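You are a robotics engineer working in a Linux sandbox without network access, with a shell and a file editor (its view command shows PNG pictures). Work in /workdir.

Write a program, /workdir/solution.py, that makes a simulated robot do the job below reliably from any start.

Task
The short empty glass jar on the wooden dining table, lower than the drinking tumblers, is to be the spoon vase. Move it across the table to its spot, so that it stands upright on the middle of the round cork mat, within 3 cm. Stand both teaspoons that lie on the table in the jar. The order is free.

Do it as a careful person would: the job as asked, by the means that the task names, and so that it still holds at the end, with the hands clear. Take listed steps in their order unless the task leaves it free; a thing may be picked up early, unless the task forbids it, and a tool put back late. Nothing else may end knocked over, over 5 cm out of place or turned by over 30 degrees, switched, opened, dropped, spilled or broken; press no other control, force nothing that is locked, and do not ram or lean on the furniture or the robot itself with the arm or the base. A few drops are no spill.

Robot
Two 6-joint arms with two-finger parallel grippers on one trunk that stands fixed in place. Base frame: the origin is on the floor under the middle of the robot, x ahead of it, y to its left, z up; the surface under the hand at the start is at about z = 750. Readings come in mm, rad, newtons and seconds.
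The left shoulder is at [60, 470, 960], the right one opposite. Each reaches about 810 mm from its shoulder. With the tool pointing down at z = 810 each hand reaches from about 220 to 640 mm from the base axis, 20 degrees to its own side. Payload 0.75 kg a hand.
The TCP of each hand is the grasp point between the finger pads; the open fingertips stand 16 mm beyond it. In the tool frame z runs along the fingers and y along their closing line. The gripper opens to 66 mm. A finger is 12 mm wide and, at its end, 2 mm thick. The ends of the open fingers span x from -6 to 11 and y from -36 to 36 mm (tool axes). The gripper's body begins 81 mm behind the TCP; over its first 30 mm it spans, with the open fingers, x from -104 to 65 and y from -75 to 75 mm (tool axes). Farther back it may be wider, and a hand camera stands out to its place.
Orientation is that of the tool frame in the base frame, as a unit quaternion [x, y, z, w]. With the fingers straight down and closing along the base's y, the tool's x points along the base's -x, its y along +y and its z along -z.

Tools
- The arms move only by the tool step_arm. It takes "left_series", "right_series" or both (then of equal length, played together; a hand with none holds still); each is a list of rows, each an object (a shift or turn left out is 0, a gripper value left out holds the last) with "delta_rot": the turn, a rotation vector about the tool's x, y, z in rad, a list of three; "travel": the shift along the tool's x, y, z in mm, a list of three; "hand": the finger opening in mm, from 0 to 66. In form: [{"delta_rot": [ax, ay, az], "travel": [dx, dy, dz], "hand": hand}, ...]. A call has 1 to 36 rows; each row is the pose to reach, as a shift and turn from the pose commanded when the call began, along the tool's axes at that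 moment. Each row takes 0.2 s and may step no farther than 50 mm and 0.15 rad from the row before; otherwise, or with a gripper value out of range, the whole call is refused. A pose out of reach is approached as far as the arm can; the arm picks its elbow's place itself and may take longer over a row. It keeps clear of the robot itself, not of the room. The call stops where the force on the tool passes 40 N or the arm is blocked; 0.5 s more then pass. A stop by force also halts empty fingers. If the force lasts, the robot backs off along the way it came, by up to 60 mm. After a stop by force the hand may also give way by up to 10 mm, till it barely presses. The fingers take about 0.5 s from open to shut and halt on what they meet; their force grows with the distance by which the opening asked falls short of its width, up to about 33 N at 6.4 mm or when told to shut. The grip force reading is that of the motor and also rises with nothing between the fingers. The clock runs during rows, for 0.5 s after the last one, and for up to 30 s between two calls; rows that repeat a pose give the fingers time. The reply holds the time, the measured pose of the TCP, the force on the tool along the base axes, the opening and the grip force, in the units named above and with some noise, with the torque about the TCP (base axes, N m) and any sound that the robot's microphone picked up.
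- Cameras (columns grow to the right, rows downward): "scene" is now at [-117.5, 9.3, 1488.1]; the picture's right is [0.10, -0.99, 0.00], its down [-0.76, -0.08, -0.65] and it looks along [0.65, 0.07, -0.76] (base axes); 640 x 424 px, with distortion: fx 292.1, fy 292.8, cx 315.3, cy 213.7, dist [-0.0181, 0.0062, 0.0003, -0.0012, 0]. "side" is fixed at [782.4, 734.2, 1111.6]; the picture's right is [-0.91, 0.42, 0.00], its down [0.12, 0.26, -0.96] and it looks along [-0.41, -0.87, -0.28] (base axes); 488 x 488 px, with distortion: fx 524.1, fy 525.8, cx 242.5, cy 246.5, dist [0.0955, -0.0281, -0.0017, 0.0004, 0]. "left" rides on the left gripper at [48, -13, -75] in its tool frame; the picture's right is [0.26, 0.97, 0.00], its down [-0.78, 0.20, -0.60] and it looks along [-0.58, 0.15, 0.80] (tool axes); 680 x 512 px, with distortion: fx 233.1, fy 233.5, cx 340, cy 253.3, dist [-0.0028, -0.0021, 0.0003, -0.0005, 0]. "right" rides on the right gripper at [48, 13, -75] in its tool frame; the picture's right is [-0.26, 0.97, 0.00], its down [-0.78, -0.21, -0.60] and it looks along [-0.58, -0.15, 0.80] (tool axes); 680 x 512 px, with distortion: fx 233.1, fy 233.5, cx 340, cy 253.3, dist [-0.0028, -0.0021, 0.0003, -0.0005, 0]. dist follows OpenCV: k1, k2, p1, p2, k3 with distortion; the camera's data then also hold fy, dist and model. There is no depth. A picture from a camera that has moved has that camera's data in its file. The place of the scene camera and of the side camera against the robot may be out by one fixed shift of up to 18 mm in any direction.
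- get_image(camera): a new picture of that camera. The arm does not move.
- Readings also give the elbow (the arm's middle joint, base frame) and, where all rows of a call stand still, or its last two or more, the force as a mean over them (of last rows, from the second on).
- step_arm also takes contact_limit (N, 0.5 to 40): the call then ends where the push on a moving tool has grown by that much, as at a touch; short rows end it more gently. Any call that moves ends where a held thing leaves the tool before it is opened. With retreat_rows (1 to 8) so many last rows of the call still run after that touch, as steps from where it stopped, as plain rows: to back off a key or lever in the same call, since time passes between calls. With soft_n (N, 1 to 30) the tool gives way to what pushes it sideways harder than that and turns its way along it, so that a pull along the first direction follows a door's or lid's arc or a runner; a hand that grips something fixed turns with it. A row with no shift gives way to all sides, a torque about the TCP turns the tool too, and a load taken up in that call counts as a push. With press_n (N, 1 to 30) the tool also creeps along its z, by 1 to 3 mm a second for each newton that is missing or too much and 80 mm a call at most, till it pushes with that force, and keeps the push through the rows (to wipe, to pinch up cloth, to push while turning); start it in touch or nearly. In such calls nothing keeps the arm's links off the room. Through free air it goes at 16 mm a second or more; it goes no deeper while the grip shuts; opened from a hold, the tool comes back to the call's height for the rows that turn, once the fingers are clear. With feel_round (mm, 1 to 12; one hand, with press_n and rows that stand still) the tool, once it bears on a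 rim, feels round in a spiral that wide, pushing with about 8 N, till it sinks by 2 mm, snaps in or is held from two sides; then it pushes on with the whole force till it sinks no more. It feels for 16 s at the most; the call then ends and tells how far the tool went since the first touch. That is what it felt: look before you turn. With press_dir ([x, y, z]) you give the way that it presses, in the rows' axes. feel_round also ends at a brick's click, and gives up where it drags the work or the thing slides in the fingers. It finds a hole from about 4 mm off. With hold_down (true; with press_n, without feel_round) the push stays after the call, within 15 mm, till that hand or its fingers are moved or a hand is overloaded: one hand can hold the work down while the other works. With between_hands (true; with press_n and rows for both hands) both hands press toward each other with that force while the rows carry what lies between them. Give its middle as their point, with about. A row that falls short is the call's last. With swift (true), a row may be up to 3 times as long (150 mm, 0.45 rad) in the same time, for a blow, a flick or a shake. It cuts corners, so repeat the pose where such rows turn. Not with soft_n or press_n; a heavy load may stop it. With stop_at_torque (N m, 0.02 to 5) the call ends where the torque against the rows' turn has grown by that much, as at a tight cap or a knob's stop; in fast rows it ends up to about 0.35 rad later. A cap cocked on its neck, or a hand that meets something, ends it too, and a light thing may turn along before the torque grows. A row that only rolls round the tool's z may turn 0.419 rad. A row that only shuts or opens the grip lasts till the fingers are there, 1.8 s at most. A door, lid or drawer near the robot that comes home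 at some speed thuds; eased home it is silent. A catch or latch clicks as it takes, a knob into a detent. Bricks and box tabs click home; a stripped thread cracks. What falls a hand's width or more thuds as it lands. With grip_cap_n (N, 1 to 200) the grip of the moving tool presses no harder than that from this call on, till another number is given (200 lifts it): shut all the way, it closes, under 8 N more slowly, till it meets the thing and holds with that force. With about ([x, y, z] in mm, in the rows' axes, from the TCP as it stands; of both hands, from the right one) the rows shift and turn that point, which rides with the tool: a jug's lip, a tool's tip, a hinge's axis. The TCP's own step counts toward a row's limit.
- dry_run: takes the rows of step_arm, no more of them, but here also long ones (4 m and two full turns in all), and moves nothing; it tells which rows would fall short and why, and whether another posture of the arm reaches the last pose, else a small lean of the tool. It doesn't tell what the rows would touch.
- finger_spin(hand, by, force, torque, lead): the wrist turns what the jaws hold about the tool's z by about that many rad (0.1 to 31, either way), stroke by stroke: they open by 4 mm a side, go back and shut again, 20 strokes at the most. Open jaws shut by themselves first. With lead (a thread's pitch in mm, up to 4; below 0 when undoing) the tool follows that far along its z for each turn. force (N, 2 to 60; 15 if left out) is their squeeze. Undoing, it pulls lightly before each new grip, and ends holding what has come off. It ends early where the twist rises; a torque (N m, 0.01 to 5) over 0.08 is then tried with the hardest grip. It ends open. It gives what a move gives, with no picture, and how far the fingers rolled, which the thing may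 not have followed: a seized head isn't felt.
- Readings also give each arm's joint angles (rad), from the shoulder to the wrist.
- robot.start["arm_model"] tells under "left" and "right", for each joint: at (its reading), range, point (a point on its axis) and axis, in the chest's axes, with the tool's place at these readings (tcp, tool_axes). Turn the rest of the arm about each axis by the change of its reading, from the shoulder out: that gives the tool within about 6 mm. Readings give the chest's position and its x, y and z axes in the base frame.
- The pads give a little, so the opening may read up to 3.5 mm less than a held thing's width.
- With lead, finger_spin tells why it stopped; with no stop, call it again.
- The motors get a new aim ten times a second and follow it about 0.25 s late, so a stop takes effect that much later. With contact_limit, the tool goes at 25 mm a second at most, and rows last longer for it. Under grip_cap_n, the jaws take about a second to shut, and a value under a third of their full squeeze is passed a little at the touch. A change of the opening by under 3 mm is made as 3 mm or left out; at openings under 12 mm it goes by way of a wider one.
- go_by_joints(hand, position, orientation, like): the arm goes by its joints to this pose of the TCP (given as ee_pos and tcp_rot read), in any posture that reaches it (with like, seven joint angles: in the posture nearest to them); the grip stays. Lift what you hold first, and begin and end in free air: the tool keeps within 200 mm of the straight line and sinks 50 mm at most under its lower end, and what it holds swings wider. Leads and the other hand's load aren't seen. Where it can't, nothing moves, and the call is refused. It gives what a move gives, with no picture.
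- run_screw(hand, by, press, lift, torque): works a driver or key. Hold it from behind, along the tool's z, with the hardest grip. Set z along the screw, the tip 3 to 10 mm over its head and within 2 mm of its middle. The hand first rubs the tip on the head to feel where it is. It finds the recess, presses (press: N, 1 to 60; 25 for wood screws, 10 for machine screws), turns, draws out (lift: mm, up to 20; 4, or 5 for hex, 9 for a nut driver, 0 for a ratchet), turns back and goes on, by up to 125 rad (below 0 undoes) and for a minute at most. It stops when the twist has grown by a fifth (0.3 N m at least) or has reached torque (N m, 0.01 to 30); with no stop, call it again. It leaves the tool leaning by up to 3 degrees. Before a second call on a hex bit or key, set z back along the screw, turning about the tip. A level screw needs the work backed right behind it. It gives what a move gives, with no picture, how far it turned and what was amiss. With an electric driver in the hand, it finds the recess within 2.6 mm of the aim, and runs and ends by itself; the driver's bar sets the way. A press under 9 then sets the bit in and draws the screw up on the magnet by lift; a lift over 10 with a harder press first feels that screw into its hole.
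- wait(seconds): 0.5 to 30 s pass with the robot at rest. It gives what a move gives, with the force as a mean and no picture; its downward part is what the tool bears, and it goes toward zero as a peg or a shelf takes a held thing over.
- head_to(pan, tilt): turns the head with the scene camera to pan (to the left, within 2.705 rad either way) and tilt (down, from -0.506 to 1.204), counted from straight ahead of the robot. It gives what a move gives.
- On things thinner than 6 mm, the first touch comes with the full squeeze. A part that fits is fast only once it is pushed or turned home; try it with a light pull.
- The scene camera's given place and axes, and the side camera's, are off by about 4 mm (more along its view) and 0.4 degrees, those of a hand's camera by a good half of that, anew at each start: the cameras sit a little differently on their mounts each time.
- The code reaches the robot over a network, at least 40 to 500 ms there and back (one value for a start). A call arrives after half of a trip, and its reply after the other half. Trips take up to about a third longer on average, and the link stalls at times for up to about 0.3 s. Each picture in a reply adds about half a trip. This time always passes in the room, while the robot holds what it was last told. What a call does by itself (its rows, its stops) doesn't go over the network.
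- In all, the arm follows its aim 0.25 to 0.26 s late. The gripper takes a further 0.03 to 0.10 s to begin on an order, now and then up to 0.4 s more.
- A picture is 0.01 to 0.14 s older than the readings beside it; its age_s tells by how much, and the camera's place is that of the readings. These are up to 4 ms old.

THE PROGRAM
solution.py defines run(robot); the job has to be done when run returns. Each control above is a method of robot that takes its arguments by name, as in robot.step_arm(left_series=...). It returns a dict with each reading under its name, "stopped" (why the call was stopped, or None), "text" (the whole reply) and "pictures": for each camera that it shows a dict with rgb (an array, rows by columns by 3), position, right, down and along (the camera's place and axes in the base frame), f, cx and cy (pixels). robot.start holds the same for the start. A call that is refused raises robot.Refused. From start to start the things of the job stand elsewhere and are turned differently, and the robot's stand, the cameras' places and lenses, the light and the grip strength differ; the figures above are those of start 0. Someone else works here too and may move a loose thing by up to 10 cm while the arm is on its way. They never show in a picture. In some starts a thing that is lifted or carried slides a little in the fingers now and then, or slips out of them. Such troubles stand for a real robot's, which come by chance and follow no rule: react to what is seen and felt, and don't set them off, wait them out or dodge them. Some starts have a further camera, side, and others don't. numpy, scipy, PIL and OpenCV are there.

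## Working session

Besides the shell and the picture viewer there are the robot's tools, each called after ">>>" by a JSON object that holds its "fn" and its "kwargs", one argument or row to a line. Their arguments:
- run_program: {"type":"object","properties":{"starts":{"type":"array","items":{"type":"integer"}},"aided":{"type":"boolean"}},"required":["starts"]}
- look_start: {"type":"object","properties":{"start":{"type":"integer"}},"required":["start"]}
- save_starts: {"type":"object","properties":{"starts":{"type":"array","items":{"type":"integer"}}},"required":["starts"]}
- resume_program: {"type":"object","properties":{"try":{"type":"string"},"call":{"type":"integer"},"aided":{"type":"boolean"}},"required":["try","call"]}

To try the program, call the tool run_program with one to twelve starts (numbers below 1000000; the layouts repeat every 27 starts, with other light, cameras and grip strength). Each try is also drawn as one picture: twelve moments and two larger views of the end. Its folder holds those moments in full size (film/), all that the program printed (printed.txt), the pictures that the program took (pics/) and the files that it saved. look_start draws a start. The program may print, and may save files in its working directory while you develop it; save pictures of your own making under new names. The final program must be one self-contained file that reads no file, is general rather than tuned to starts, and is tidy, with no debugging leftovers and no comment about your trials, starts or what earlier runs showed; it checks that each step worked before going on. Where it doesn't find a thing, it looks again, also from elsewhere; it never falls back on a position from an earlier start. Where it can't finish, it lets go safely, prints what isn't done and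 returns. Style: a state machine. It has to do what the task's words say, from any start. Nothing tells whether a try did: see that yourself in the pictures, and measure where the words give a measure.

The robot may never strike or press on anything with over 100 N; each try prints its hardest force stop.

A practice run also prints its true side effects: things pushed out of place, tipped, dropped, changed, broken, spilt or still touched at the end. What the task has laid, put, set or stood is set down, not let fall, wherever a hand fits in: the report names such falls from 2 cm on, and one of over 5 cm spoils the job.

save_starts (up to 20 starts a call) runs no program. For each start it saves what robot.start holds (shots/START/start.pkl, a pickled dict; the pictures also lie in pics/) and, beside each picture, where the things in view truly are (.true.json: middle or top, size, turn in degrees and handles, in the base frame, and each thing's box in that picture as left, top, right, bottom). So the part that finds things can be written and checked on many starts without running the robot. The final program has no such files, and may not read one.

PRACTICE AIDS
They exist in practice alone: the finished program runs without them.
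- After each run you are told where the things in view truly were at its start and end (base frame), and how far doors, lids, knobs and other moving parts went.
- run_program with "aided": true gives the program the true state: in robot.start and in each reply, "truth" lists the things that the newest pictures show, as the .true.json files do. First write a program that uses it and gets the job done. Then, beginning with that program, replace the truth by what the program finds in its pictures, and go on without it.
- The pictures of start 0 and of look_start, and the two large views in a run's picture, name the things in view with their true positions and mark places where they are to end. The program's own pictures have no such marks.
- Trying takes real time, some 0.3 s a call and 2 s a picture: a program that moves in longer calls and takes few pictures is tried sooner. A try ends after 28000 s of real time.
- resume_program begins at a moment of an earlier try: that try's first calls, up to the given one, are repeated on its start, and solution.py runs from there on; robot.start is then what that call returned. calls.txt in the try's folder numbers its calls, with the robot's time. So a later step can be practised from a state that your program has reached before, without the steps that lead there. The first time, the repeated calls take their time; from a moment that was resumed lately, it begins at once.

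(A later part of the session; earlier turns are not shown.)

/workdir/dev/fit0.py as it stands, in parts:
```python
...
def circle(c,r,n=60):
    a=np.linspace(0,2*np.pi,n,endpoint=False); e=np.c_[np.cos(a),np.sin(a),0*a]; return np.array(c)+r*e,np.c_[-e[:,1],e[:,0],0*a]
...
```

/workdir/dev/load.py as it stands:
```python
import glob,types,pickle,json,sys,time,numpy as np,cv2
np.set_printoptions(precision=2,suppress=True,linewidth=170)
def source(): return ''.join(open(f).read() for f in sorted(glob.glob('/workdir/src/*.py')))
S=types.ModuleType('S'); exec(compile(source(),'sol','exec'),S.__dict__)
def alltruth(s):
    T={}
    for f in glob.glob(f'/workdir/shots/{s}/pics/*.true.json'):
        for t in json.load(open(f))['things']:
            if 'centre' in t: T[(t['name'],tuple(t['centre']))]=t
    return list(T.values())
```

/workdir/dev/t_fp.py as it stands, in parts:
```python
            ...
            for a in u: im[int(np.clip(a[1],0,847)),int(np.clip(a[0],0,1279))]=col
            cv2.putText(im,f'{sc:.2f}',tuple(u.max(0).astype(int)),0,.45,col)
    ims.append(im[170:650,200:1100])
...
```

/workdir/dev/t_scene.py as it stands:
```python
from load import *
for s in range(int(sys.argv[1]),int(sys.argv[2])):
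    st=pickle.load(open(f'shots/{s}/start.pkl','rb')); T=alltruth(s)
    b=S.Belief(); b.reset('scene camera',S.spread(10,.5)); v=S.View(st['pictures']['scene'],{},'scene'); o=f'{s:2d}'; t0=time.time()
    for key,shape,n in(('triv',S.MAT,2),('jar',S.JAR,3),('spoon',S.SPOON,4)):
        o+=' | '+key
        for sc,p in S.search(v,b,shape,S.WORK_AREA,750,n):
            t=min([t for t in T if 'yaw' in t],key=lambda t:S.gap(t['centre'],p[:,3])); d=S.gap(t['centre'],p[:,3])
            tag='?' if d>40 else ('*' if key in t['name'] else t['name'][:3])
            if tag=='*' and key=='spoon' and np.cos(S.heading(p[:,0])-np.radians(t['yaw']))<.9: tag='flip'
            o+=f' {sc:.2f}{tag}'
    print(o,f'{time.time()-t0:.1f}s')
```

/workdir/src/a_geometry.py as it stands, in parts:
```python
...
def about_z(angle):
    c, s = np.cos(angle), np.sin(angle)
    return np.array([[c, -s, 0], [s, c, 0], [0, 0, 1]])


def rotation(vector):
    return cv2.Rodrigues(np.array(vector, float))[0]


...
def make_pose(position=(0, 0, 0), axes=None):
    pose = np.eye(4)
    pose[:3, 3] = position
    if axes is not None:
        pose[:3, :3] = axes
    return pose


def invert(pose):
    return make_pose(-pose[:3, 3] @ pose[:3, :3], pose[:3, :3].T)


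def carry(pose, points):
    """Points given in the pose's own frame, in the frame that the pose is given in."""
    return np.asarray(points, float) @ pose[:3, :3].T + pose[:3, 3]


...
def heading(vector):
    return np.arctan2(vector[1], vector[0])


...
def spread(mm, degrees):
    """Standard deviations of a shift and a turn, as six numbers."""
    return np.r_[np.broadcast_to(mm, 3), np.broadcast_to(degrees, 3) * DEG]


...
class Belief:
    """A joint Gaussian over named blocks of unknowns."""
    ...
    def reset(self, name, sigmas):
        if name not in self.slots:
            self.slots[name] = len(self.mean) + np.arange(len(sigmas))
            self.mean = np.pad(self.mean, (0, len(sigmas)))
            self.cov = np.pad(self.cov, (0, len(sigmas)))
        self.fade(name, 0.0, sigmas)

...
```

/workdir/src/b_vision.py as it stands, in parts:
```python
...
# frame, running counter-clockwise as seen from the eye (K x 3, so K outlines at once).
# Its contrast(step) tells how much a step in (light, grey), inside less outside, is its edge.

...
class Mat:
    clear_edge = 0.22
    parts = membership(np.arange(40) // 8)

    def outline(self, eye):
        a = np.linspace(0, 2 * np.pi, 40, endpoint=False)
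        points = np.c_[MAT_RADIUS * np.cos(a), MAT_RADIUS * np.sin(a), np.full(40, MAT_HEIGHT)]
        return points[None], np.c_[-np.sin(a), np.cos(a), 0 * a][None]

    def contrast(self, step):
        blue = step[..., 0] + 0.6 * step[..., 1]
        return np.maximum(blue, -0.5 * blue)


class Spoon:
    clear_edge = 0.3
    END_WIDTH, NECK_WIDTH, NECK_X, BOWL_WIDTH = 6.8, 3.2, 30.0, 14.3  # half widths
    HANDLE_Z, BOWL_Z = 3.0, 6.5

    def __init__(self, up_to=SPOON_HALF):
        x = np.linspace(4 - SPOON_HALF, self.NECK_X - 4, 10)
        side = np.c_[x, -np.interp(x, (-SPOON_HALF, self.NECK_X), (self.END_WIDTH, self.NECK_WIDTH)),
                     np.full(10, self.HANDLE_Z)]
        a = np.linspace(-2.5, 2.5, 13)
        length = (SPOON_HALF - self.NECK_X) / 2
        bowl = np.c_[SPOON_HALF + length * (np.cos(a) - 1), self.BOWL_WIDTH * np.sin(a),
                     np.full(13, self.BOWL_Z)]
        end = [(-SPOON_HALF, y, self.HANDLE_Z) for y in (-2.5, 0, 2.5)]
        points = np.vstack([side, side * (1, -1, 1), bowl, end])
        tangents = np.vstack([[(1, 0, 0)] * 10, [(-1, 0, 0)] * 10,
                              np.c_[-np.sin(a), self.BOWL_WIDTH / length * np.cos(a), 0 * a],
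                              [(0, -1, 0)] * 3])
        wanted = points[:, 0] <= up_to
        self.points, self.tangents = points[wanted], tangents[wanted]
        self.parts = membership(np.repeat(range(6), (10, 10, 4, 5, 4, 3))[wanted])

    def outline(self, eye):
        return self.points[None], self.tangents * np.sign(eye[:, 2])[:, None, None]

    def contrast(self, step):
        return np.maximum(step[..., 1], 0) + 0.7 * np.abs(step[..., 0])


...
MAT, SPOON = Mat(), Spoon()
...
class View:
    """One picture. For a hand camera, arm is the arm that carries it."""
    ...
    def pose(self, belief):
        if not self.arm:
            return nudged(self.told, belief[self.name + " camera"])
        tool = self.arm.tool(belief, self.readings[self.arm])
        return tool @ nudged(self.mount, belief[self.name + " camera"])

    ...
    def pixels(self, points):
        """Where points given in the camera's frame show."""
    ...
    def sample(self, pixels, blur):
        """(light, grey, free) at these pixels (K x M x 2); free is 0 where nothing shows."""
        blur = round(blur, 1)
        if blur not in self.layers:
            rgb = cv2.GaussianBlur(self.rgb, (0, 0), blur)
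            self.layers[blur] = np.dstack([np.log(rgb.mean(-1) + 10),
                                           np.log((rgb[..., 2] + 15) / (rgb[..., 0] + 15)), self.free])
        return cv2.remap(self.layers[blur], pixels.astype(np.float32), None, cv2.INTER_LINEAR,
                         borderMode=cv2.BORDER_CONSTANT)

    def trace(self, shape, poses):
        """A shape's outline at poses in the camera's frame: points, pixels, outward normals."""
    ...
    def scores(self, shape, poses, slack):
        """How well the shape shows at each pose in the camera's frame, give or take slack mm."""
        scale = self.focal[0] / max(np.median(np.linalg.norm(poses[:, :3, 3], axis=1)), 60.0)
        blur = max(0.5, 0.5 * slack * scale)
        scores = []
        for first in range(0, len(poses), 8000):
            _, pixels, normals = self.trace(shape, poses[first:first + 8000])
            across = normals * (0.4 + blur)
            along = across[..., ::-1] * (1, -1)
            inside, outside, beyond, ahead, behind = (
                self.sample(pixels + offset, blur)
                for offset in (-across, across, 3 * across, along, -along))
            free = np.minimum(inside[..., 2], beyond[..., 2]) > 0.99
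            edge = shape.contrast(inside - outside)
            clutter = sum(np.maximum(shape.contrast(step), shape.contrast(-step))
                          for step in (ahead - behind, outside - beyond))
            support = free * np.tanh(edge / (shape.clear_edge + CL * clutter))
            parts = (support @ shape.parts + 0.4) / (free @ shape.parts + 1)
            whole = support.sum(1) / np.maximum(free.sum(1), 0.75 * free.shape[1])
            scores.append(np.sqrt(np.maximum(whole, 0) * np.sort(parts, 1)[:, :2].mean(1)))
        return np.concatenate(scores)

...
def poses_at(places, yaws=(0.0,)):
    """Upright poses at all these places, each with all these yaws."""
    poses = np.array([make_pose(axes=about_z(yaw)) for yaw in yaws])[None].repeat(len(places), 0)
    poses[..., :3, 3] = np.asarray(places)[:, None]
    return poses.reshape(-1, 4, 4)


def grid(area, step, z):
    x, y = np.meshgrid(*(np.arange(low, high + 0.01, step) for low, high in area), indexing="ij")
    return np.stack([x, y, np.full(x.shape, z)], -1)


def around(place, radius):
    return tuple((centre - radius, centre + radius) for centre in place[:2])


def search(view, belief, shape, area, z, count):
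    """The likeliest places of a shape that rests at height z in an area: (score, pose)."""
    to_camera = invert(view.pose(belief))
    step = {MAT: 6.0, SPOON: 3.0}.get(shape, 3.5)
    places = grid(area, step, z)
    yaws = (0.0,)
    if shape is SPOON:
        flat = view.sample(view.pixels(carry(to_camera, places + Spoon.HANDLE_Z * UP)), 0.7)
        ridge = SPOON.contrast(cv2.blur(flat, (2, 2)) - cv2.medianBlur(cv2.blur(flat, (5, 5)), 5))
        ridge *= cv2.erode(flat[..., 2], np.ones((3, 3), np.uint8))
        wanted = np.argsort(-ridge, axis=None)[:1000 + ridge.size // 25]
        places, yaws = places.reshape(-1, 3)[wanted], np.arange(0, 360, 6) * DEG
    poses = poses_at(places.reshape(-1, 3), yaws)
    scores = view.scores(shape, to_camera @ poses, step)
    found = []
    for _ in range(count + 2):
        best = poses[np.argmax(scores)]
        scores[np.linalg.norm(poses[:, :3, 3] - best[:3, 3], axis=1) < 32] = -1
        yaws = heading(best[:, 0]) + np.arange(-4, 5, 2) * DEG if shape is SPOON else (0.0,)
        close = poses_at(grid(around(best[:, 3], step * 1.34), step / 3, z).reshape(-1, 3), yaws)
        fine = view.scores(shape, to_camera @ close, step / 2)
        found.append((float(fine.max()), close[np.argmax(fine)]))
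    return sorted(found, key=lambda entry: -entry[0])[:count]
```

View /workdir/v/a.jpg

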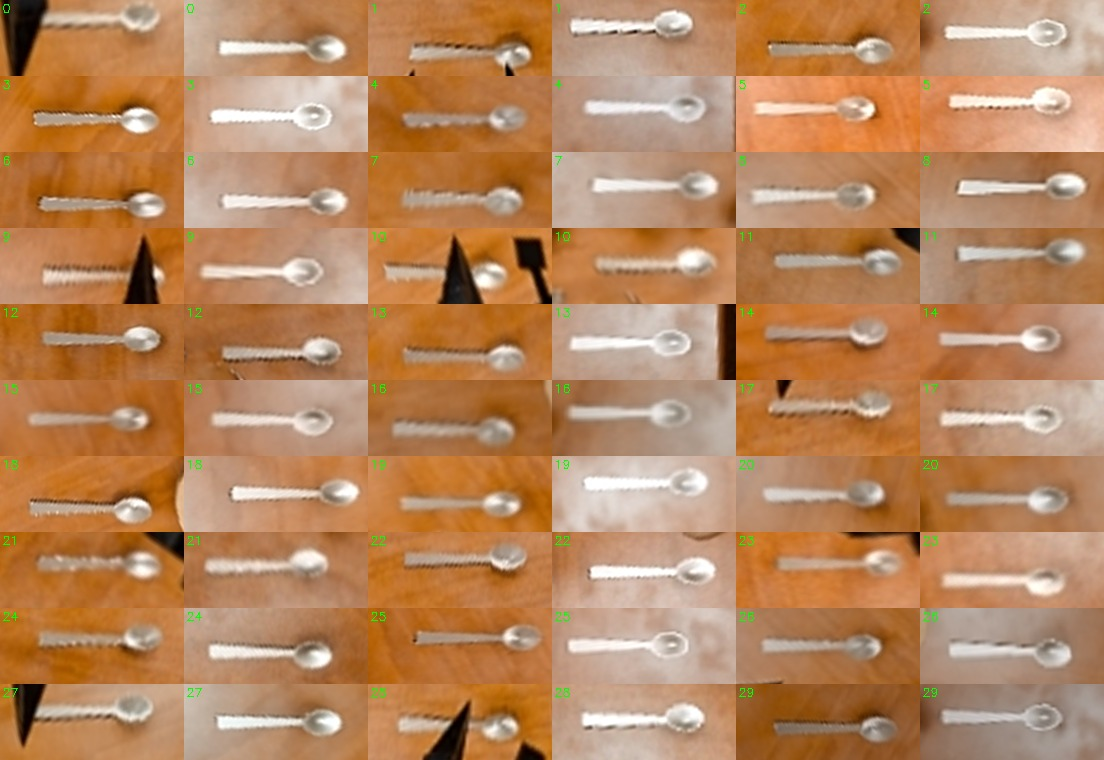

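```bash
cd /workdir; cat dev/mkposes.py | head -50; python3 - <<'E'
import pickle
P=pickle.load(open('dev/poses.pkl','rb')); print(type(P),len(P)); 
x=P[0] if isinstance(P,list) else next(iter(P.items())); print({k:(type(v),getattr(v,'shape','')) for k,v in x.items()} if isinstance(x,dict) else x)
E
```

```text
import sys; sys.path.insert(0,'dev')
from fit0 import *
out=[]
for s in(3,4,16,22):
    L=pickle.load(open(f'runs/004_start{s}/log.pkl','rb')); truth=L[0]['reply']['truth']
    for i,e in enumerate(L):
        if e['name']!='get_image' or e['tag']=='survey': continue
        h,pic=list(e['reply']['pictures'].items())[0]; st=e['state']; tcp=np.array(st[h+'_ee_pos']); R=Rot.from_quat(st[h+'_tcp_rot']).as_matrix()
        x,sd,rms,n,c,P=truepose(pic,truth,tcp); q=np.delete(st[h+'_joint angles'],2)
        out.append(dict(s=s,i=i,h=h,q=q,x=x,sd=sd,rms=rms,n=n,tag=e['tag'],R=R,tcp=tcp,H=P))
        B=Rz(SG[h]*q[0])
pickle.dump(out,open('dev/poses.pkl','wb'))
<class 'list'> 95
{'s': (<class 'int'>, ''), 'i': (<class 'int'>, ''), 'h': (<class 'str'>, ''), 'q': (<class 'numpy.ndarray'>, (6,)), 'x': (<class 'numpy.ndarray'>, (6,)), 'sd': (<class 'numpy.ndarray'>, (6,)), 'rms': (<class 'numpy.float64'>, ()), 'n': (<class 'numpy.int64'>, ()), 'tag': (<class 'str'>, ''), 'R': (<class 'numpy.ndarray'>, (3, 3)), 'tcp': (<class 'numpy.ndarray'>, (3,)), 'H': (<class 'numpy.ndarray'>, (6, 6))}
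```

```bash
cd /workdir; cat dev/cam.py; grep -n "def truepose" -A28 dev/fit0.py
```

```text
import numpy as np, cv2
from base import *
class Cam:
    def __init__(s,p):
        s.rgb=p['rgb']; s.c=np.array(p['position'],float); M=np.array([p['right'],p['down'],p['along']],float).T
        u,_,v=np.linalg.svd(M); s.R=u@v; s.f=np.array([p['f'],p.get('fy',p['f'])]); s.o=np.array([p['cx'],p['cy']]); s.d=np.array(p.get('dist',[0]*5),float)
    def moved(s,x,about=None):
        import copy; c=copy.copy(s); D=rotv(x[3:]); c.R=D@s.R
        a=s.c if about is None else about
        c.c=a+D@(s.c-a)+x[:3]; return c
    def proj(s,P):
        v=(np.asarray(P,float)-s.c)@s.R; x=v[...,0]/v[...,2]; y=v[...,1]/v[...,2]; r=x*x+y*y; k1,k2,p1,p2,k3=s.d
        g=1+r*(k1+r*(k2+r*k3))
        return np.stack([x*g+2*p1*x*y+p2*(r+2*x*x),y*g+p1*(r+2*y*y)+2*p2*x*y],-1)*s.f+s.o
    def ray(s,uv):
        uv=np.asarray(uv,float); K=np.array([[s.f[0],0,s.o[0]],[0,s.f[1],s.o[1]],[0,0,1]])
        n=cv2.undistortPoints(uv.reshape(-1,1,2),K,s.d).reshape(uv.shape)
        return np.concatenate([n,np.ones(n.shape[:-1]+(1,))],-1)@s.R.T
    def onplane(s,uv,z):
        r=s.ray(uv); return s.c+r*((z-s.c[2])/r[...,2])[...,None]
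27:def truepose(pic,truth,tcp):
28-    cam=Cam(pic); L=lab(pic['rgb']); F=fingermask(L); parts=[]
29-    for t in truth:
30-        if 'triv' in t['name']: parts.append(circle(np.r_[t['centre'][:2],762],74.5))
31-        if 'spoon' in t['name']: parts.append(spoon(t['centre'],t['yaw']))
32-    P=np.vstack([p[0] for p in parts]); T=np.vstack([p[1] for p in parts])
33-    G=np.sqrt((cv2.Sobel(L,-1,1,0)**2+cv2.Sobel(L,-1,0,1)**2).sum(-1))/8; G=cv2.GaussianBlur(np.minimum(G,4)*(1-F),(0,0),2); G[[0,-1]]=0;G[:,[0,-1]]=0
34-    S=np.array([1,1,1,.01745,.01745,.01745]); rng=np.random.default_rng(0); best=(-1,0)
35-    X=rng.normal(size=(6000,6))*[6,6,6,3,3,3]
36-    for it in range(3):
37-        sc=np.array([samp(G,cam.moved(x*S,tcp).proj(P)[None])[0].sum() for x in X]); o=np.argsort(-sc)[:10]
38-        X=np.vstack([X[o],np.repeat(X[o],100,0)+rng.normal(size=(1000,6))*[2,2,2,.6,.6,.6]/(it+1)])
39-    x=X[0]
40-    for reach in(6,4,3,2,2):
41-        m,n,ok=search(L,F,cam.moved(x*S,tcp),P,T,reach)
42-        r=least_squares(lambda x:np.r_[((cam.moved(x*S,tcp).proj(P)-m)*n).sum(1)[ok],x/[30,30,30,10,10,10]],x,loss='soft_l1',f_scale=.5); x=r.x
43-    sd=np.sqrt(np.diag(np.linalg.inv(r.jac.T@r.jac)))*.7
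44-    return x,sd,np.sqrt(np.mean(r.fun**2)),ok.sum(),cam.moved(x*S,tcp),r.jac.T@r.jac
```

```bash
cd /workdir; cat > dev/data.py <<'E'
from load import *
def handviews():
    P=pickle.load(open('dev/poses.pkl','rb')); logs={}
    for p in P:
        if p['s'] not in logs: logs[p['s']]=pickle.load(open(f"runs/004_start{p['s']}/log.pkl",'rb'))
        L=logs[p['s']]; e=L[p['i']]; h=p['h']; pic=e['reply']['pictures'][h]
        yield p,pic,L[0]['reply']['truth'],e
def trueview(p,pic):
    v=S.View(pic,{},'x'); v.free[:]=1
    D=S.rotation(np.radians(p['x'][3:])); T=S.make_pose(p['tcp']+D@(v.told[:3,3]-p['tcp'])+p['x'][:3],D@v.told[:3,:3])
    return v,T
E
cat > dev/t_crop.py <<'E'
from data import *
ims=[]
for p,pic,T,e in handviews():
    v,C=trueview(p,pic)
    for t in T:
        if 'spoon' in t['name']:
            P=S.make_pose([*t['centre'][:2],750],S.about_z(np.radians(t['yaw'])))
            g=S.grid(((-90,90),(-30,30)),1,3).transpose(1,0,2)
            c=S.carry(S.invert(C)@P,g); px=v.pixels(c).astype(np.float32)
            if px.min()<0 or px[...,0].max()>680 or px[...,1].max()>512 or c[...,2].min()<30: continue
            d=np.linalg.norm(c[30,90])
            if d>400: continue
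            im=cv2.remap(v.rgb[...,::-1].astype(np.uint8),px,None,cv2.INTER_CUBIC)
            cv2.putText(im,f"{p['s']} {d:.0f}",(2,10),0,.35,(0,255,0))
            ims.append(im)
print(len(ims)); ims=ims[:84]
while len(ims)%6: ims.append(ims[0]*0)
cv2.imwrite('v/a.jpg',np.vstack([np.hstack(ims[i:i+6]) for i in range(0,len(ims),6)]),[1,92])
E
python3 dev/t_crop.py
```

```text
48
```

View /workdir/v/a.jpg

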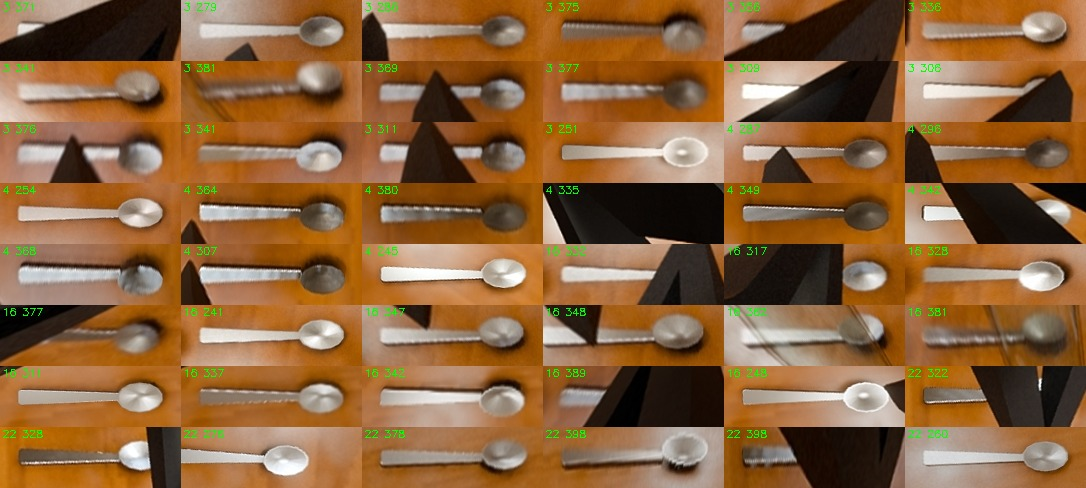

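```bash
cd /workdir; cat > dev/t_crop.py <<'E'
from data import *
ims=[]
for p,pic,T,e in handviews():
    if p['tag']!='spoon': continue
    v,C=trueview(p,pic)
    for t in T:
        if 'spoon' in t['name']:
            P=S.make_pose([*t['centre'][:2],750],S.about_z(np.radians(t['yaw'])))
            g=S.grid(((-80,80),(-20,20)),.25,3).transpose(1,0,2)
            c=S.carry(S.invert(C)@P,g); px=v.pixels(c).astype(np.float32)
            d=np.linalg.norm(c[80,320])
            if d>270 or c[...,2].min()<30: continue
            im=cv2.remap(v.rgb[...,::-1].astype(np.uint8),px,None,cv2.INTER_CUBIC)
            B=im[...,0].astype(float); o=f"{p['s']} eye {S.carry(S.invert(P),C[:3,3]).round()} "
            for x in(-66,-40,-10,20,26,50):
                r=B[:,int((x+80)*4)-4:int((x+80)*4)+5].mean(1); g=np.gradient(r); o+=f' x{x}:{(np.argmin(g)-np.argmax(g))/4:.1f}'
            r=B[72:89].mean(0); g=np.gradient(r); o+=f' ends {np.argmax(g[:80])/4-80} {np.argmin(g[560:])/4+60}'
            print(o)
            for a in S.SPOON.points: cv2.circle(im,(int((a[0]+80)*4),int((a[1]+20)*4)),1,(0,255,0),-1)
            ims.append(im)
while len(ims)%2: ims.append(ims[0]*0)
cv2.imwrite('v/a.jpg',np.vstack([np.hstack(ims[i:i+2]) for i in range(0,len(ims),2)]),[1,92])
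E
python3 dev/t_crop.py
```

```text
3 eye [ 73.  50. 237.]  x-66:15.2 x-40:12.8 x-10:11.0 x20:8.5 x26:8.5 x50:30.0 ends -72.5 72.0
3 eye [-89.  15. 237.]  x-66:14.8 x-40:12.2 x-10:10.5 x20:7.5 x26:7.0 x50:4.8 ends -71.5 74.5
4 eye [ 84.  40. 239.]  x-66:14.8 x-40:12.5 x-10:10.0 x20:8.2 x26:7.5 x50:29.5 ends -72.25 72.0
4 eye [ -3.  89. 231.]  x-66:14.5 x-40:12.8 x-10:10.5 x20:8.2 x26:7.5 x50:29.0 ends -71.5 73.25
16 eye [ 67.  51. 229.]  x-66:15.2 x-40:12.8 x-10:10.2 x20:8.0 x26:7.5 x50:29.8 ends -71.5 72.25
16 eye [-47. -73. 235.]  x-66:15.2 x-40:12.8 x-10:9.8 x20:7.5 x26:6.8 x50:15.8 ends -71.75 74.75
22 eye [ 59.  75. 244.]  x-66:-1.5 x-40:-1.5 x-10:9.8 x20:7.5 x26:7.2 x50:30.0 ends -72.0 72.5
```

View /workdir/v/a.jpg

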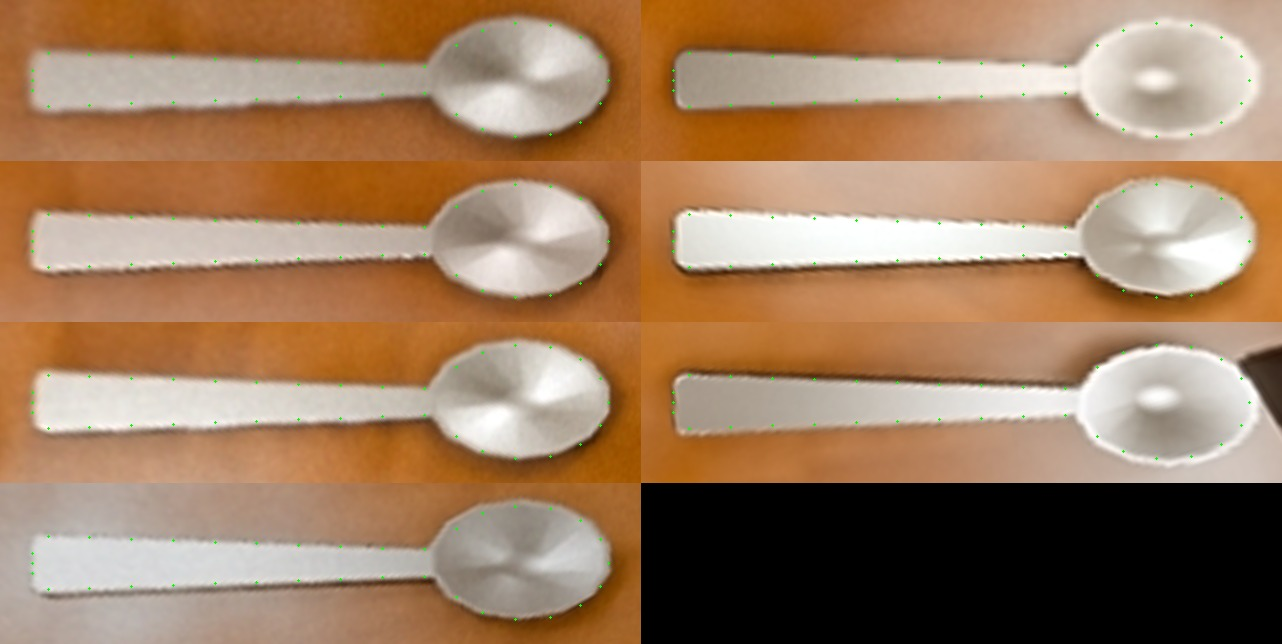

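```bash
cd /workdir; python3 - <<'E'
s=open('src/b_vision.py').read()
s=s.replace("6.8, 3.2, 30.0, 14.3","7.7, 3.6, 28.0, 14.7")
s=s.replace("np.log((rgb[..., 2] + 15) / (rgb[..., 0] + 15)), self.free])","np.sqrt(rgb[..., 2] + 30) / 5, self.free])")
s=s.replace("return np.maximum(step[..., 1], 0) + 0.7 * np.abs(step[..., 0])","return np.maximum(step[..., 1], -0.3 * step[..., 1])")
s=s.replace("""        blue = step[..., 0] + 0.6 * step[..., 1]
        return np.maximum(blue, -0.5 * blue)""","""        return np.maximum(step[..., 1], -0.5 * step[..., 1])""")
s=s.replace("clear_edge = 0.3\n    END","clear_edge = 0.15\n    END").replace("clear_edge = 0.22","clear_edge = 0.17")
s=s.replace("(light, grey)","(light, blue)").replace("(light, grey, free)","(light, blue, free)")
open('src/b_vision.py','w').write(s)
E
(python3 dev/t_scene.py 0 15 > /tmp/o1 &  python3 dev/t_scene.py 15 30 > /tmp/o2; wait); cat /tmp/o1 /tmp/o2
```

```text
 0 | triv 0.71* 0.35? | jar 0.67* 0.52? 0.45? | spoon 0.76* 0.61? 0.56flip 0.51? 3.1s
 1 | triv 0.88* 0.37? | jar 0.51* 0.51? 0.45? | spoon 0.85* 0.82* 0.58? 0.53? 4.4s
 2 | triv 0.84* 0.40? | jar 0.68* 0.45? 0.41? | spoon 0.73* 0.65* 0.54? 0.53? 4.7s
 3 | triv 0.77* 0.41? | jar 0.75* 0.45pep 0.40pep | spoon 0.79* 0.59* 0.57? 0.54? 3.9s
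 4 | triv 0.77* 0.41? | jar 0.78* 0.51pep 0.49? | spoon 0.72* 0.57* 0.53? 0.50? 5.0s
 5 | triv 0.86* 0.35? | jar 0.57* 0.40? 0.39? | spoon 0.82* 0.74* 0.57for 0.57for 4.1s
 6 | triv 0.69* 0.38? | jar 0.73* 0.42pep 0.39tea | spoon 0.79* 0.75* 0.56for 0.52for 4.6s
 7 | triv 0.84* 0.39? | jar 0.65* 0.48? 0.46? | spoon 0.74* 0.66* 0.54? 0.50? 4.8s
 8 | triv 0.82* 0.39? | jar 0.71* 0.52? 0.46? | spoon 0.72* 0.58? 0.56? 0.55flip 2.4s
 9 | triv 0.87* 0.40? | jar 0.61* 0.51? 0.50? | spoon 0.71* 0.65flip 0.57? 0.52? 4.6s
10 | triv 0.66* 0.41? | jar 0.75* 0.44? 0.43pep | spoon 0.77* 0.68* 0.52? 0.51for 4.6s
11 | triv 0.74* 0.38? | jar 0.55? 0.48* 0.45? | spoon 0.73* 0.67* 0.55? 0.54? 4.6s
12 | triv 0.47* 0.41? | jar 0.74* 0.40? 0.39? | spoon 0.85* 0.84* 0.61for 0.55for 4.1s
13 | triv 0.80* 0.38? | jar 0.72* 0.44? 0.43? | spoon 0.76* 0.56* 0.55? 0.52? 4.4s
14 | triv 0.81* 0.33? | jar 0.47? 0.43? 0.42* | spoon 0.75* 0.68* 0.54? 0.53? 4.5s
15 | triv 0.81* 0.39? | jar 0.68* 0.52? 0.46? | spoon 0.78* 0.55flip 0.54for 0.50? 5.0s
16 | triv 0.77* 0.41? | jar 0.71* 0.57pep 0.45pep | spoon 0.74* 0.56* 0.55? 0.46? 4.6s
17 | triv 0.88* 0.41? | jar 0.66* 0.56? 0.55pep | spoon 0.81* 0.58* 0.53? 0.50? 4.8s
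18 | triv 0.77* 0.35? | jar 0.68* 0.49? 0.43? | spoon 0.82* 0.71* 0.57for 0.56? 5.3s
19 | triv 0.56* 0.40? | jar 0.70* 0.58pep 0.56pep | spoon 0.78* 0.56for 0.55for 0.53* 4.7s
20 | triv 0.84* 0.36? | jar 0.59* 0.53? 0.42? | spoon 0.72* 0.68* 0.56? 0.56for 4.8s
21 | triv 0.45* 0.42? | jar 0.57* 0.46pep 0.43? | spoon 0.77* 0.70* 0.50? 0.49? 2.5s
22 | triv 0.77* 0.37? | jar 0.66* 0.42? 0.41? | spoon 0.79* 0.62* 0.59for 0.55for 5.2s
23 | triv 0.58* 0.42? | jar 0.62* 0.54? 0.50pep | spoon 0.73* 0.67flip 0.53? 0.51? 4.6s
24 | triv 0.79* 0.36? | jar 0.66* 0.43? 0.43? | spoon 0.75* 0.75* 0.57for 0.53for 4.7s
25 | triv 0.76* 0.41? | jar 0.66* 0.46pep 0.42? | spoon 0.82* 0.59? 0.56? 0.50* 4.7s
26 | triv 0.58* 0.37? | jar 0.70* 0.49pep 0.46? | spoon 0.80* 0.66* 0.57? 0.49? 4.4s
27 | triv 0.84* 0.39? | jar 0.72* 0.44? 0.43? | spoon 0.81* 0.59for 0.57flip 0.56for 4.4s
28 | triv 0.63* 0.40? | jar 0.62* 0.56? 0.51? | spoon 0.71* 0.55? 0.49? 0.49? 3.3s
29 | triv 0.87* 0.41? | jar 0.74* 0.39? 0.35? | spoon 0.76* 0.63* 0.55for 0.53for 2.5s
```

```bash
cd /workdir; cat > dev/t_sp.py <<'E'
from load import *
def run(rng):
    tr=[];fp=[]
    for s in rng:
        st=pickle.load(open(f'shots/{s}/start.pkl','rb')); T=alltruth(s)
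        b=S.Belief(); b.reset('scene camera',S.spread(10,.5)); v=S.View(st['pictures']['scene'],{},'scene')
        got=[]
        for sc,p in S.search(v,b,S.SPOON,S.WORK_AREA,750,4):
            t=min([t for t in T if 'spoon' in t['name']],key=lambda t:S.gap(t['centre'],p[:,3])); d=S.gap(t['centre'],p[:,3])
            if d<35 and np.cos(S.heading(p[:,0])-np.radians(t['yaw']))>.9: got.append(sc)
            elif d>60: fp.append(sc)
        tr+=got+[0]*(2-len(got))
    print('true',np.sort(tr)[:14],np.median(tr).round(2),'fp',np.sort(fp)[::-1][:8],np.median(fp).round(2))
exec(sys.argv[1]); run(range(0,30))
E
python3 dev/t_sp.py "S.Spoon.contrast=lambda s,x:x[...,1]" & python3 dev/t_sp.py "S.Spoon.contrast=lambda s,x:x[...,1];S.Spoon.clear_edge=.06;S.CL=1.5"; wait
```

```text
true [0 0 0 0 0 0 0 0 0 0 0 0 0 0] 0.0 fp [nan nan nan nan nan nan nan nan] nan
true [0 0 0 0 0 0 0 0 0 0 0 0 0 0] 0.0 fp [nan nan nan nan nan nan nan nan] nansol:427: RuntimeWarning: invalid value encountered in sqrt
sol:427: RuntimeWarning: invalid value encountered in sqrt
```

```bash
cd /workdir; python3 - <<'E'
s=open('src/b_vision.py').read()
s=s.replace("scores.append(np.sqrt(np.maximum(whole, 0) * np.sort(parts, 1)[:, :2].mean(1)))","weakest = np.sort(parts, 1)[:, :2].mean(1)\n            scores.append(np.sqrt(np.maximum(whole, 0) * np.maximum(weakest, 0)))")
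open('src/b_vision.py','w').write(s)
E
python3 dev/t_sp.py "S.Spoon.contrast=lambda s,x:x[...,1]" & python3 dev/t_sp.py "S.Spoon.contrast=lambda s,x:x[...,1];S.Spoon.clear_edge=.06;S.CL=1.5"; wait
```

```text
true [0.   0.   0.   0.   0.   0.   0.   0.   0.   0.   0.   0.   0.56 0.56] 0.72 fp [0.61 0.61 0.59 0.59 0.59 0.58 0.58 0.57] 0.54
true [0.   0.   0.   0.   0.   0.   0.   0.   0.   0.   0.5  0.51 0.52 0.56] 0.7 fp [0.6  0.57 0.57 0.57 0.56 0.56 0.56 0.56] 0.52
```

```bash
cd /workdir; cat > dev/t_sp2.py <<'E'
from load import *
S.Spoon.contrast=lambda s,x:x[...,1]
ims=[]
for s in (0,8,15,19,25,27):
    st=pickle.load(open(f'shots/{s}/start.pkl','rb')); T=alltruth(s)
    b=S.Belief(); b.reset('scene camera',S.spread(10,.5)); v=S.View(st['pictures']['scene'],{},'scene'); C=S.invert(v.pose(b))
    t=max([t for t in T if 'spoon' in t['name']],key=lambda t:t['centre'][1])
    P=S.poses_at(S.grid(S.around(t['centre'],30),1.5,750).reshape(-1,3),np.radians(t['yaw']+np.arange(-4,5,2)))
    for sl in(3,1.5):
        sc=v.scores(S.SPOON,C@P,sl); p=P[sc.argmax()]; print(s,sl,sc.max().round(2),end=' ')
    _,px,n=v.trace(S.SPOON,(C@p)[None]); e=(v.sample(px-.9*n,.5)-v.sample(px+.9*n,.5))[0,:,1]; print((e*100).astype(int))
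    im=cv2.resize(v.rgb[...,2],None,fx=1,fy=1)*v.free
    F=S.search(v,b,S.SPOON,S.WORK_AREA,750,4)
    im=cv2.cvtColor(cv2.resize(im,None,fx=2,fy=2).astype(np.uint8),cv2.COLOR_GRAY2BGR)
    for sc,p in F:
        u=v.trace(S.SPOON,(C@p)[None])[1][0]*2+.5
        for a in u: im[int(np.clip(a[1],0,847)),int(np.clip(a[0],0,1279))]=(0,255,0)
        cv2.putText(im,f'{sc:.2f}',tuple(u.max(0).astype(int)),0,.45,(0,255,0))
    ims.append(im[200:600,300:1000])
cv2.imwrite('v/a.jpg',np.vstack([np.hstack(ims[:2]),np.hstack(ims[2:4])]),[1,92])
E
python3 dev/t_sp2.py
```

```text
0 3 0.47 0 1.5 0.47 [ -9 -22 -13  52  63  51  36  30  22   1  16   4   8  10  66  61  74  66  71  69  32  18   9  16  20  41   9  30  45  10   9   6  45   5   5   3]
8 3 0.5 8 1.5 0.5 [44 50 50 51 53 54 55 51 50 45 42 39 43 46 43 53 48 48 42 16 19 20 22 31 64 94 80 51 31  3  0  0 -1 36 38 33]
15 3 0.78 15 1.5 0.78 [ 39  49  55  58  54  53  54  54  50  30  50  55  57  52  48  45  43  52  54  42  64  72  74  67  63  86 105 114  83  59  45  44  48  41  46  45]
19 3 0.78 19 1.5 0.78 [ 55  71  67  57  46  45  46  46  42  35  56  61  58  68  57  43  40  52  57  61  81  99  86  59  62  85 112 112  90  79  56  52  67  47  53  52]
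25 3 0.82 25 1.5 0.82 [68 67 54 43 56 64 73 65 60 57 66 59 55 49 52 60 62 54 54 63 95 75 47 35 23 24 36 49 48 44 43 45 70 63 66 82]
27 3 0.45 27 1.5 0.45 [ 94  51  49  44  47  47  40  32  26  12  60  83  76  68  63  62  65  68  75  83 -10 -16  -6   1  15  19  22  31  49  73  83  68  43 110 115 119]
```

View /workdir/v/a.jpg

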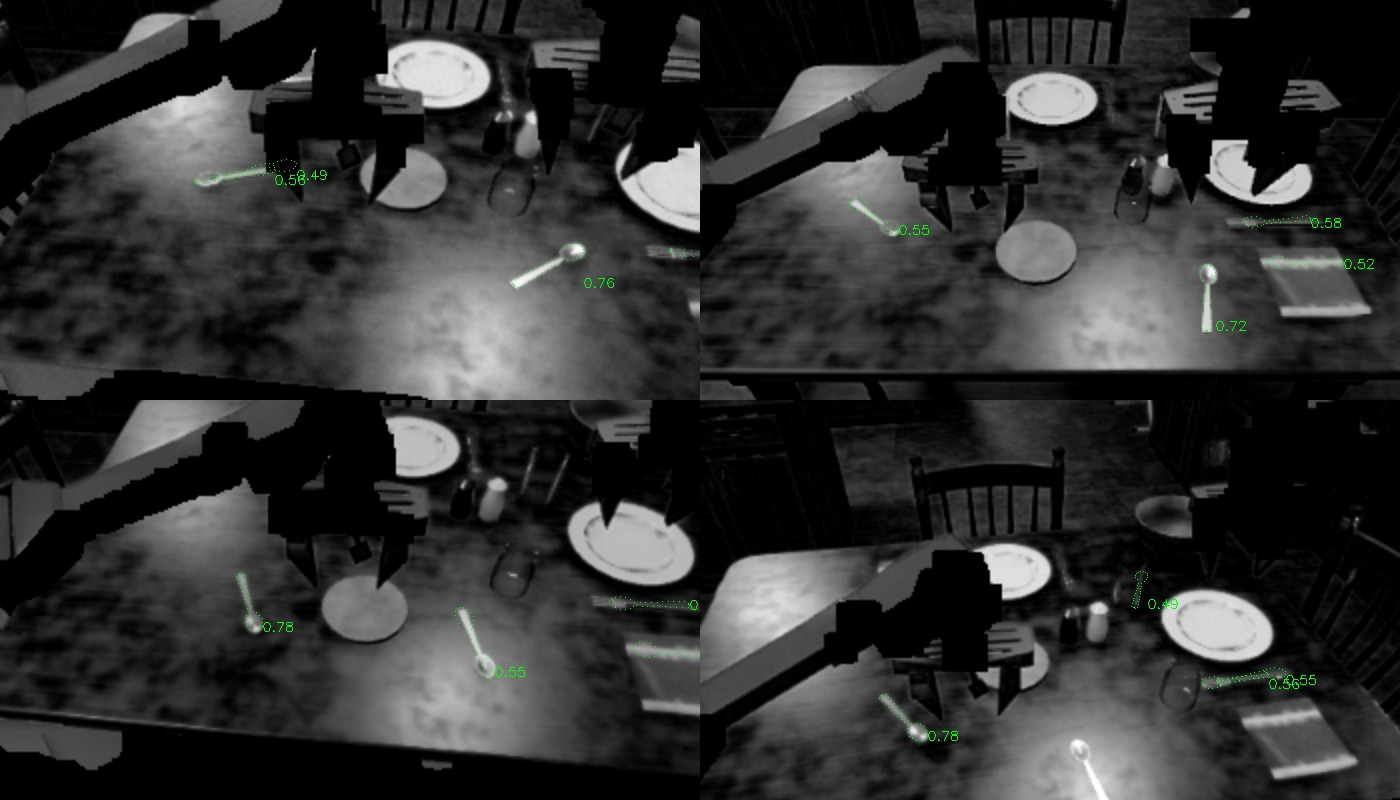

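```bash
cd /workdir; python3 - <<'E'
s=open('src/b_vision.py').read()
s=s.replace("ridge = SPOON.contrast(cv2.blur(flat, (2, 2)) - cv2.medianBlur(cv2.blur(flat, (5, 5)), 5))","ridge = cv2.morphologyEx(flat[..., 1].copy(), cv2.MORPH_TOPHAT, np.ones((7, 7), np.uint8))")
open('src/b_vision.py','w').write(s)
E
python3 dev/t_sp.py "S.Spoon.contrast=lambda s,x:x[...,1]" & python3 dev/t_sp.py "S.Spoon.contrast=lambda s,x:x[...,1];S.Spoon.clear_edge=.25;S.CL=.7"; wait
```

```text
true [0.   0.   0.   0.   0.   0.   0.   0.   0.   0.   0.   0.   0.5  0.52] 0.7 fp [0.6  0.58 0.58 0.58 0.58 0.57 0.57 0.57] 0.53
true [0.   0.   0.   0.   0.   0.   0.   0.   0.   0.   0.   0.   0.56 0.56] 0.72 fp [0.61 0.61 0.59 0.59 0.59 0.58 0.58 0.57] 0.55
```

```bash
cd /workdir; cat > dev/t_sp2.py <<'E'
from load import *
S.Spoon.contrast=lambda s,x:x[...,1]
ims=[]
for s in (8,15,19,25):
    st=pickle.load(open(f'shots/{s}/start.pkl','rb')); T=alltruth(s)
    b=S.Belief(); b.reset('scene camera',S.spread(10,.5)); v=S.View(st['pictures']['scene'],{},'scene'); C=S.invert(v.pose(b))
    for t in [t for t in T if 'spoon' in t['name']]:
        P=S.poses_at(S.grid(S.around(t['centre'],45),1.5,750).reshape(-1,3),np.radians(t['yaw']+np.arange(-4,5,2)))
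        sc=v.scores(S.SPOON,C@P,1.5); p=P[sc.argmax()]; print(s,sc.max().round(2),p[:2,3]-t['centre'][:2],end=' ')
        _,px,n=v.trace(S.SPOON,(C@p)[None]); e=(v.sample(px-.9*n,.5)-v.sample(px+.9*n,.5))[0,:,1]; print((e*100).astype(int))
        c=px[0].mean(0).astype(int); im=cv2.resize(v.rgb[c[1]-25:c[1]+25,c[0]-30:c[0]+30,2],None,fx=6,fy=6,interpolation=cv2.INTER_NEAREST)
        im=cv2.cvtColor(im.astype(np.uint8),cv2.COLOR_GRAY2BGR)
        for a in (px[0]-c+(30,25))*6+3: cv2.circle(im,tuple(a.astype(int)),1,(0,255,0),-1)
        ims.append(im)
cv2.imwrite('v/a.jpg',np.vstack([np.hstack(ims[:4]),np.hstack(ims[4:])]),[1,92])
E
python3 dev/t_sp2.py
```

```text
8 0.5 [15.   7.5] [44 50 50 51 53 54 55 51 50 45 42 39 43 46 43 53 48 48 42 16 19 20 22 31 64 94 80 51 31  3  0  0 -1 36 38 33]
8 0.72 [ 9.  -4.5] [67 70 63 64 63 77 69 80 77 80 72 69 67 67 72 73 66 65 67 67 48 57 72 77 77 77 70 52 33 20 17  8 11 84 79 63]
15 0.78 [3. 0.] [ 39  49  55  58  54  53  54  54  50  30  50  55  57  52  48  45  43  52  54  42  64  72  74  67  63  86 105 114  83  59  45  44  48  41  46  45]
15 0.53 [4.5 0. ] [44 60 58 58 48 46 46 42 38 36 47 50 57 55 47 39 41 39 34 25 23 11  0  0  9 21 22 27 17 11 17 30 34 47 54 57]
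19 0.78 [  4.5 -10.5] [ 55  71  67  57  46  45  46  46  42  35  56  61  58  68  57  43  40  52  57  61  81  99  86  59  62  85 112 112  90  79  56  52  67  47  53  52]
19 0.47 [  0. -12.] [27 37 32 36 27 21 19 23 23 23 14 24 22 21 27 34 28 28 33 40 11  7  5  6 23 29 28 29 23 17  6 11  4 21 15 14]
25 0.82 [22.5  1.5] [68 67 54 43 56 64 73 65 60 57 66 59 55 49 52 60 62 54 54 63 95 75 47 35 23 24 36 49 48 44 43 45 70 63 66 82]
25 0.46 [16.5 -1.5] [42 45 41 44 42 38 40 37 38 31 43 38 39 43 40 35 35 37 38 24 12  3  4 -1  6 17 28 22 15 11  4  7 15 47 51 51]
```

View /workdir/v/a.jpg

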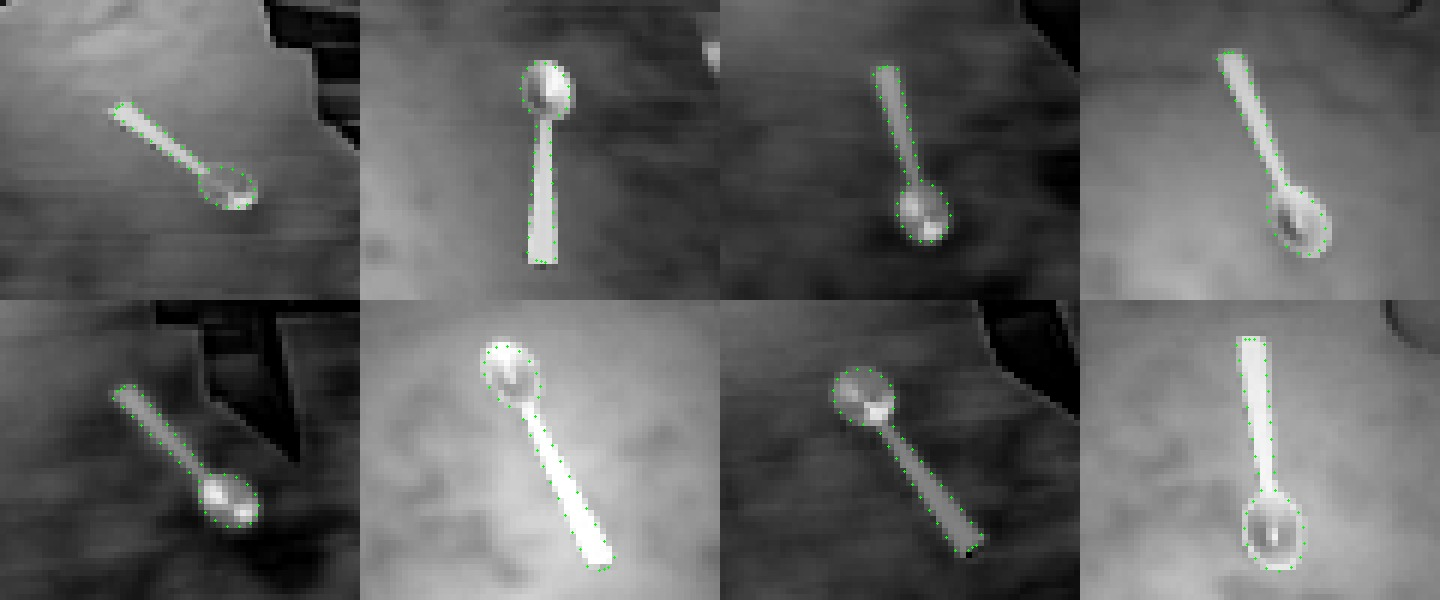

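```bash
cd /workdir; python3 - <<'E'
s=open('src/b_vision.py').read()
s=s.replace("np.sqrt(rgb[..., 2] + 30) / 5, self.free])","(rgb[..., 2] - KR * rgb[..., 0]) / 100, self.free])").replace("CL=1.0","CL=1.0;KR=0.6")
s=s.replace("return np.maximum(step[..., 1], -0.3 * step[..., 1])","return step[..., 1]")
open('src/b_vision.py','w').write(s)
E
python3 dev/t_sp.py "S.KR=.5;S.Spoon.clear_edge=.1" & python3 dev/t_sp.py "S.KR=.8;S.Spoon.clear_edge=.1"; wait; python3 dev/t_sp.py "S.KR=.65;S.Spoon.clear_edge=.05;S.CL=1.5" & python3 dev/t_sp.py "S.KR=.65;S.Spoon.clear_edge=.15;S.CL=.7"; wait
```

```text
true [0.   0.   0.   0.   0.   0.   0.   0.55 0.57 0.57 0.58 0.62 0.62 0.63] 0.74 fp [0.63 0.62 0.6  0.59 0.59 0.59 0.58 0.58] 0.55
true [0.   0.   0.   0.   0.   0.   0.   0.   0.   0.58 0.62 0.64 0.65 0.67] 0.78 fp [0.68 0.65 0.64 0.63 0.63 0.63 0.63 0.63] 0.58
true [0.   0.   0.   0.   0.   0.   0.   0.   0.   0.   0.56 0.57 0.6  0.61] 0.68 fp [0.61 0.58 0.56 0.56 0.56 0.56 0.55 0.54] 0.51
true [0.   0.   0.   0.   0.   0.   0.   0.   0.55 0.59 0.59 0.59 0.59 0.64] 0.79 fp [0.68 0.67 0.66 0.65 0.65 0.64 0.64 0.63] 0.61
```

```bash
cd /workdir; cat > dev/t_sp2.py <<'E'
from load import *
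S.KR=.65;S.Spoon.clear_edge=.1
ims=[];miss=[]
for s in range(0,16):
    st=pickle.load(open(f'shots/{s}/start.pkl','rb')); T=alltruth(s)
    b=S.Belief(); b.reset('scene camera',S.spread(10,.5)); v=S.View(st['pictures']['scene'],{},'scene'); C=S.invert(v.pose(b))
    for sc,p in S.search(v,b,S.SPOON,S.WORK_AREA,750,4):
        t=min([t for t in T if 'spoon' in t['name']],key=lambda t:S.gap(t['centre'],p[:,3])); d=S.gap(t['centre'],p[:,3])
        if d<35 and np.cos(S.heading(p[:,0])-np.radians(t['yaw']))>.9: continue
        _,px,n=v.trace(S.SPOON,(C@p)[None])
        c=px[0].mean(0).astype(int); im=cv2.resize(np.pad(v.rgb*(.5+.5*v.free[...,None]),((40,40),(40,40),(0,0)))[c[1]+10:c[1]+70,c[0]+5:c[0]+75,::-1],None,fx=3,fy=3,interpolation=cv2.INTER_NEAREST).astype(np.uint8).copy()
        for a in (px[0]-c+(35,30))*3+1: cv2.circle(im,tuple(a.astype(int)),1,(0,255,0),-1)
        cv2.putText(im,f'{s} {sc:.2f}',(2,12),0,.45,(0,255,255)); ims.append((sc,im))
ims=[i for _,i in sorted(ims,key=lambda e:-e[0])][:18]
cv2.imwrite('v/a.jpg',np.vstack([np.hstack(ims[i:i+6]) for i in range(0,18,6)]),[1,92])
E
python3 dev/t_sp2.py
```

```text
(no output)
```

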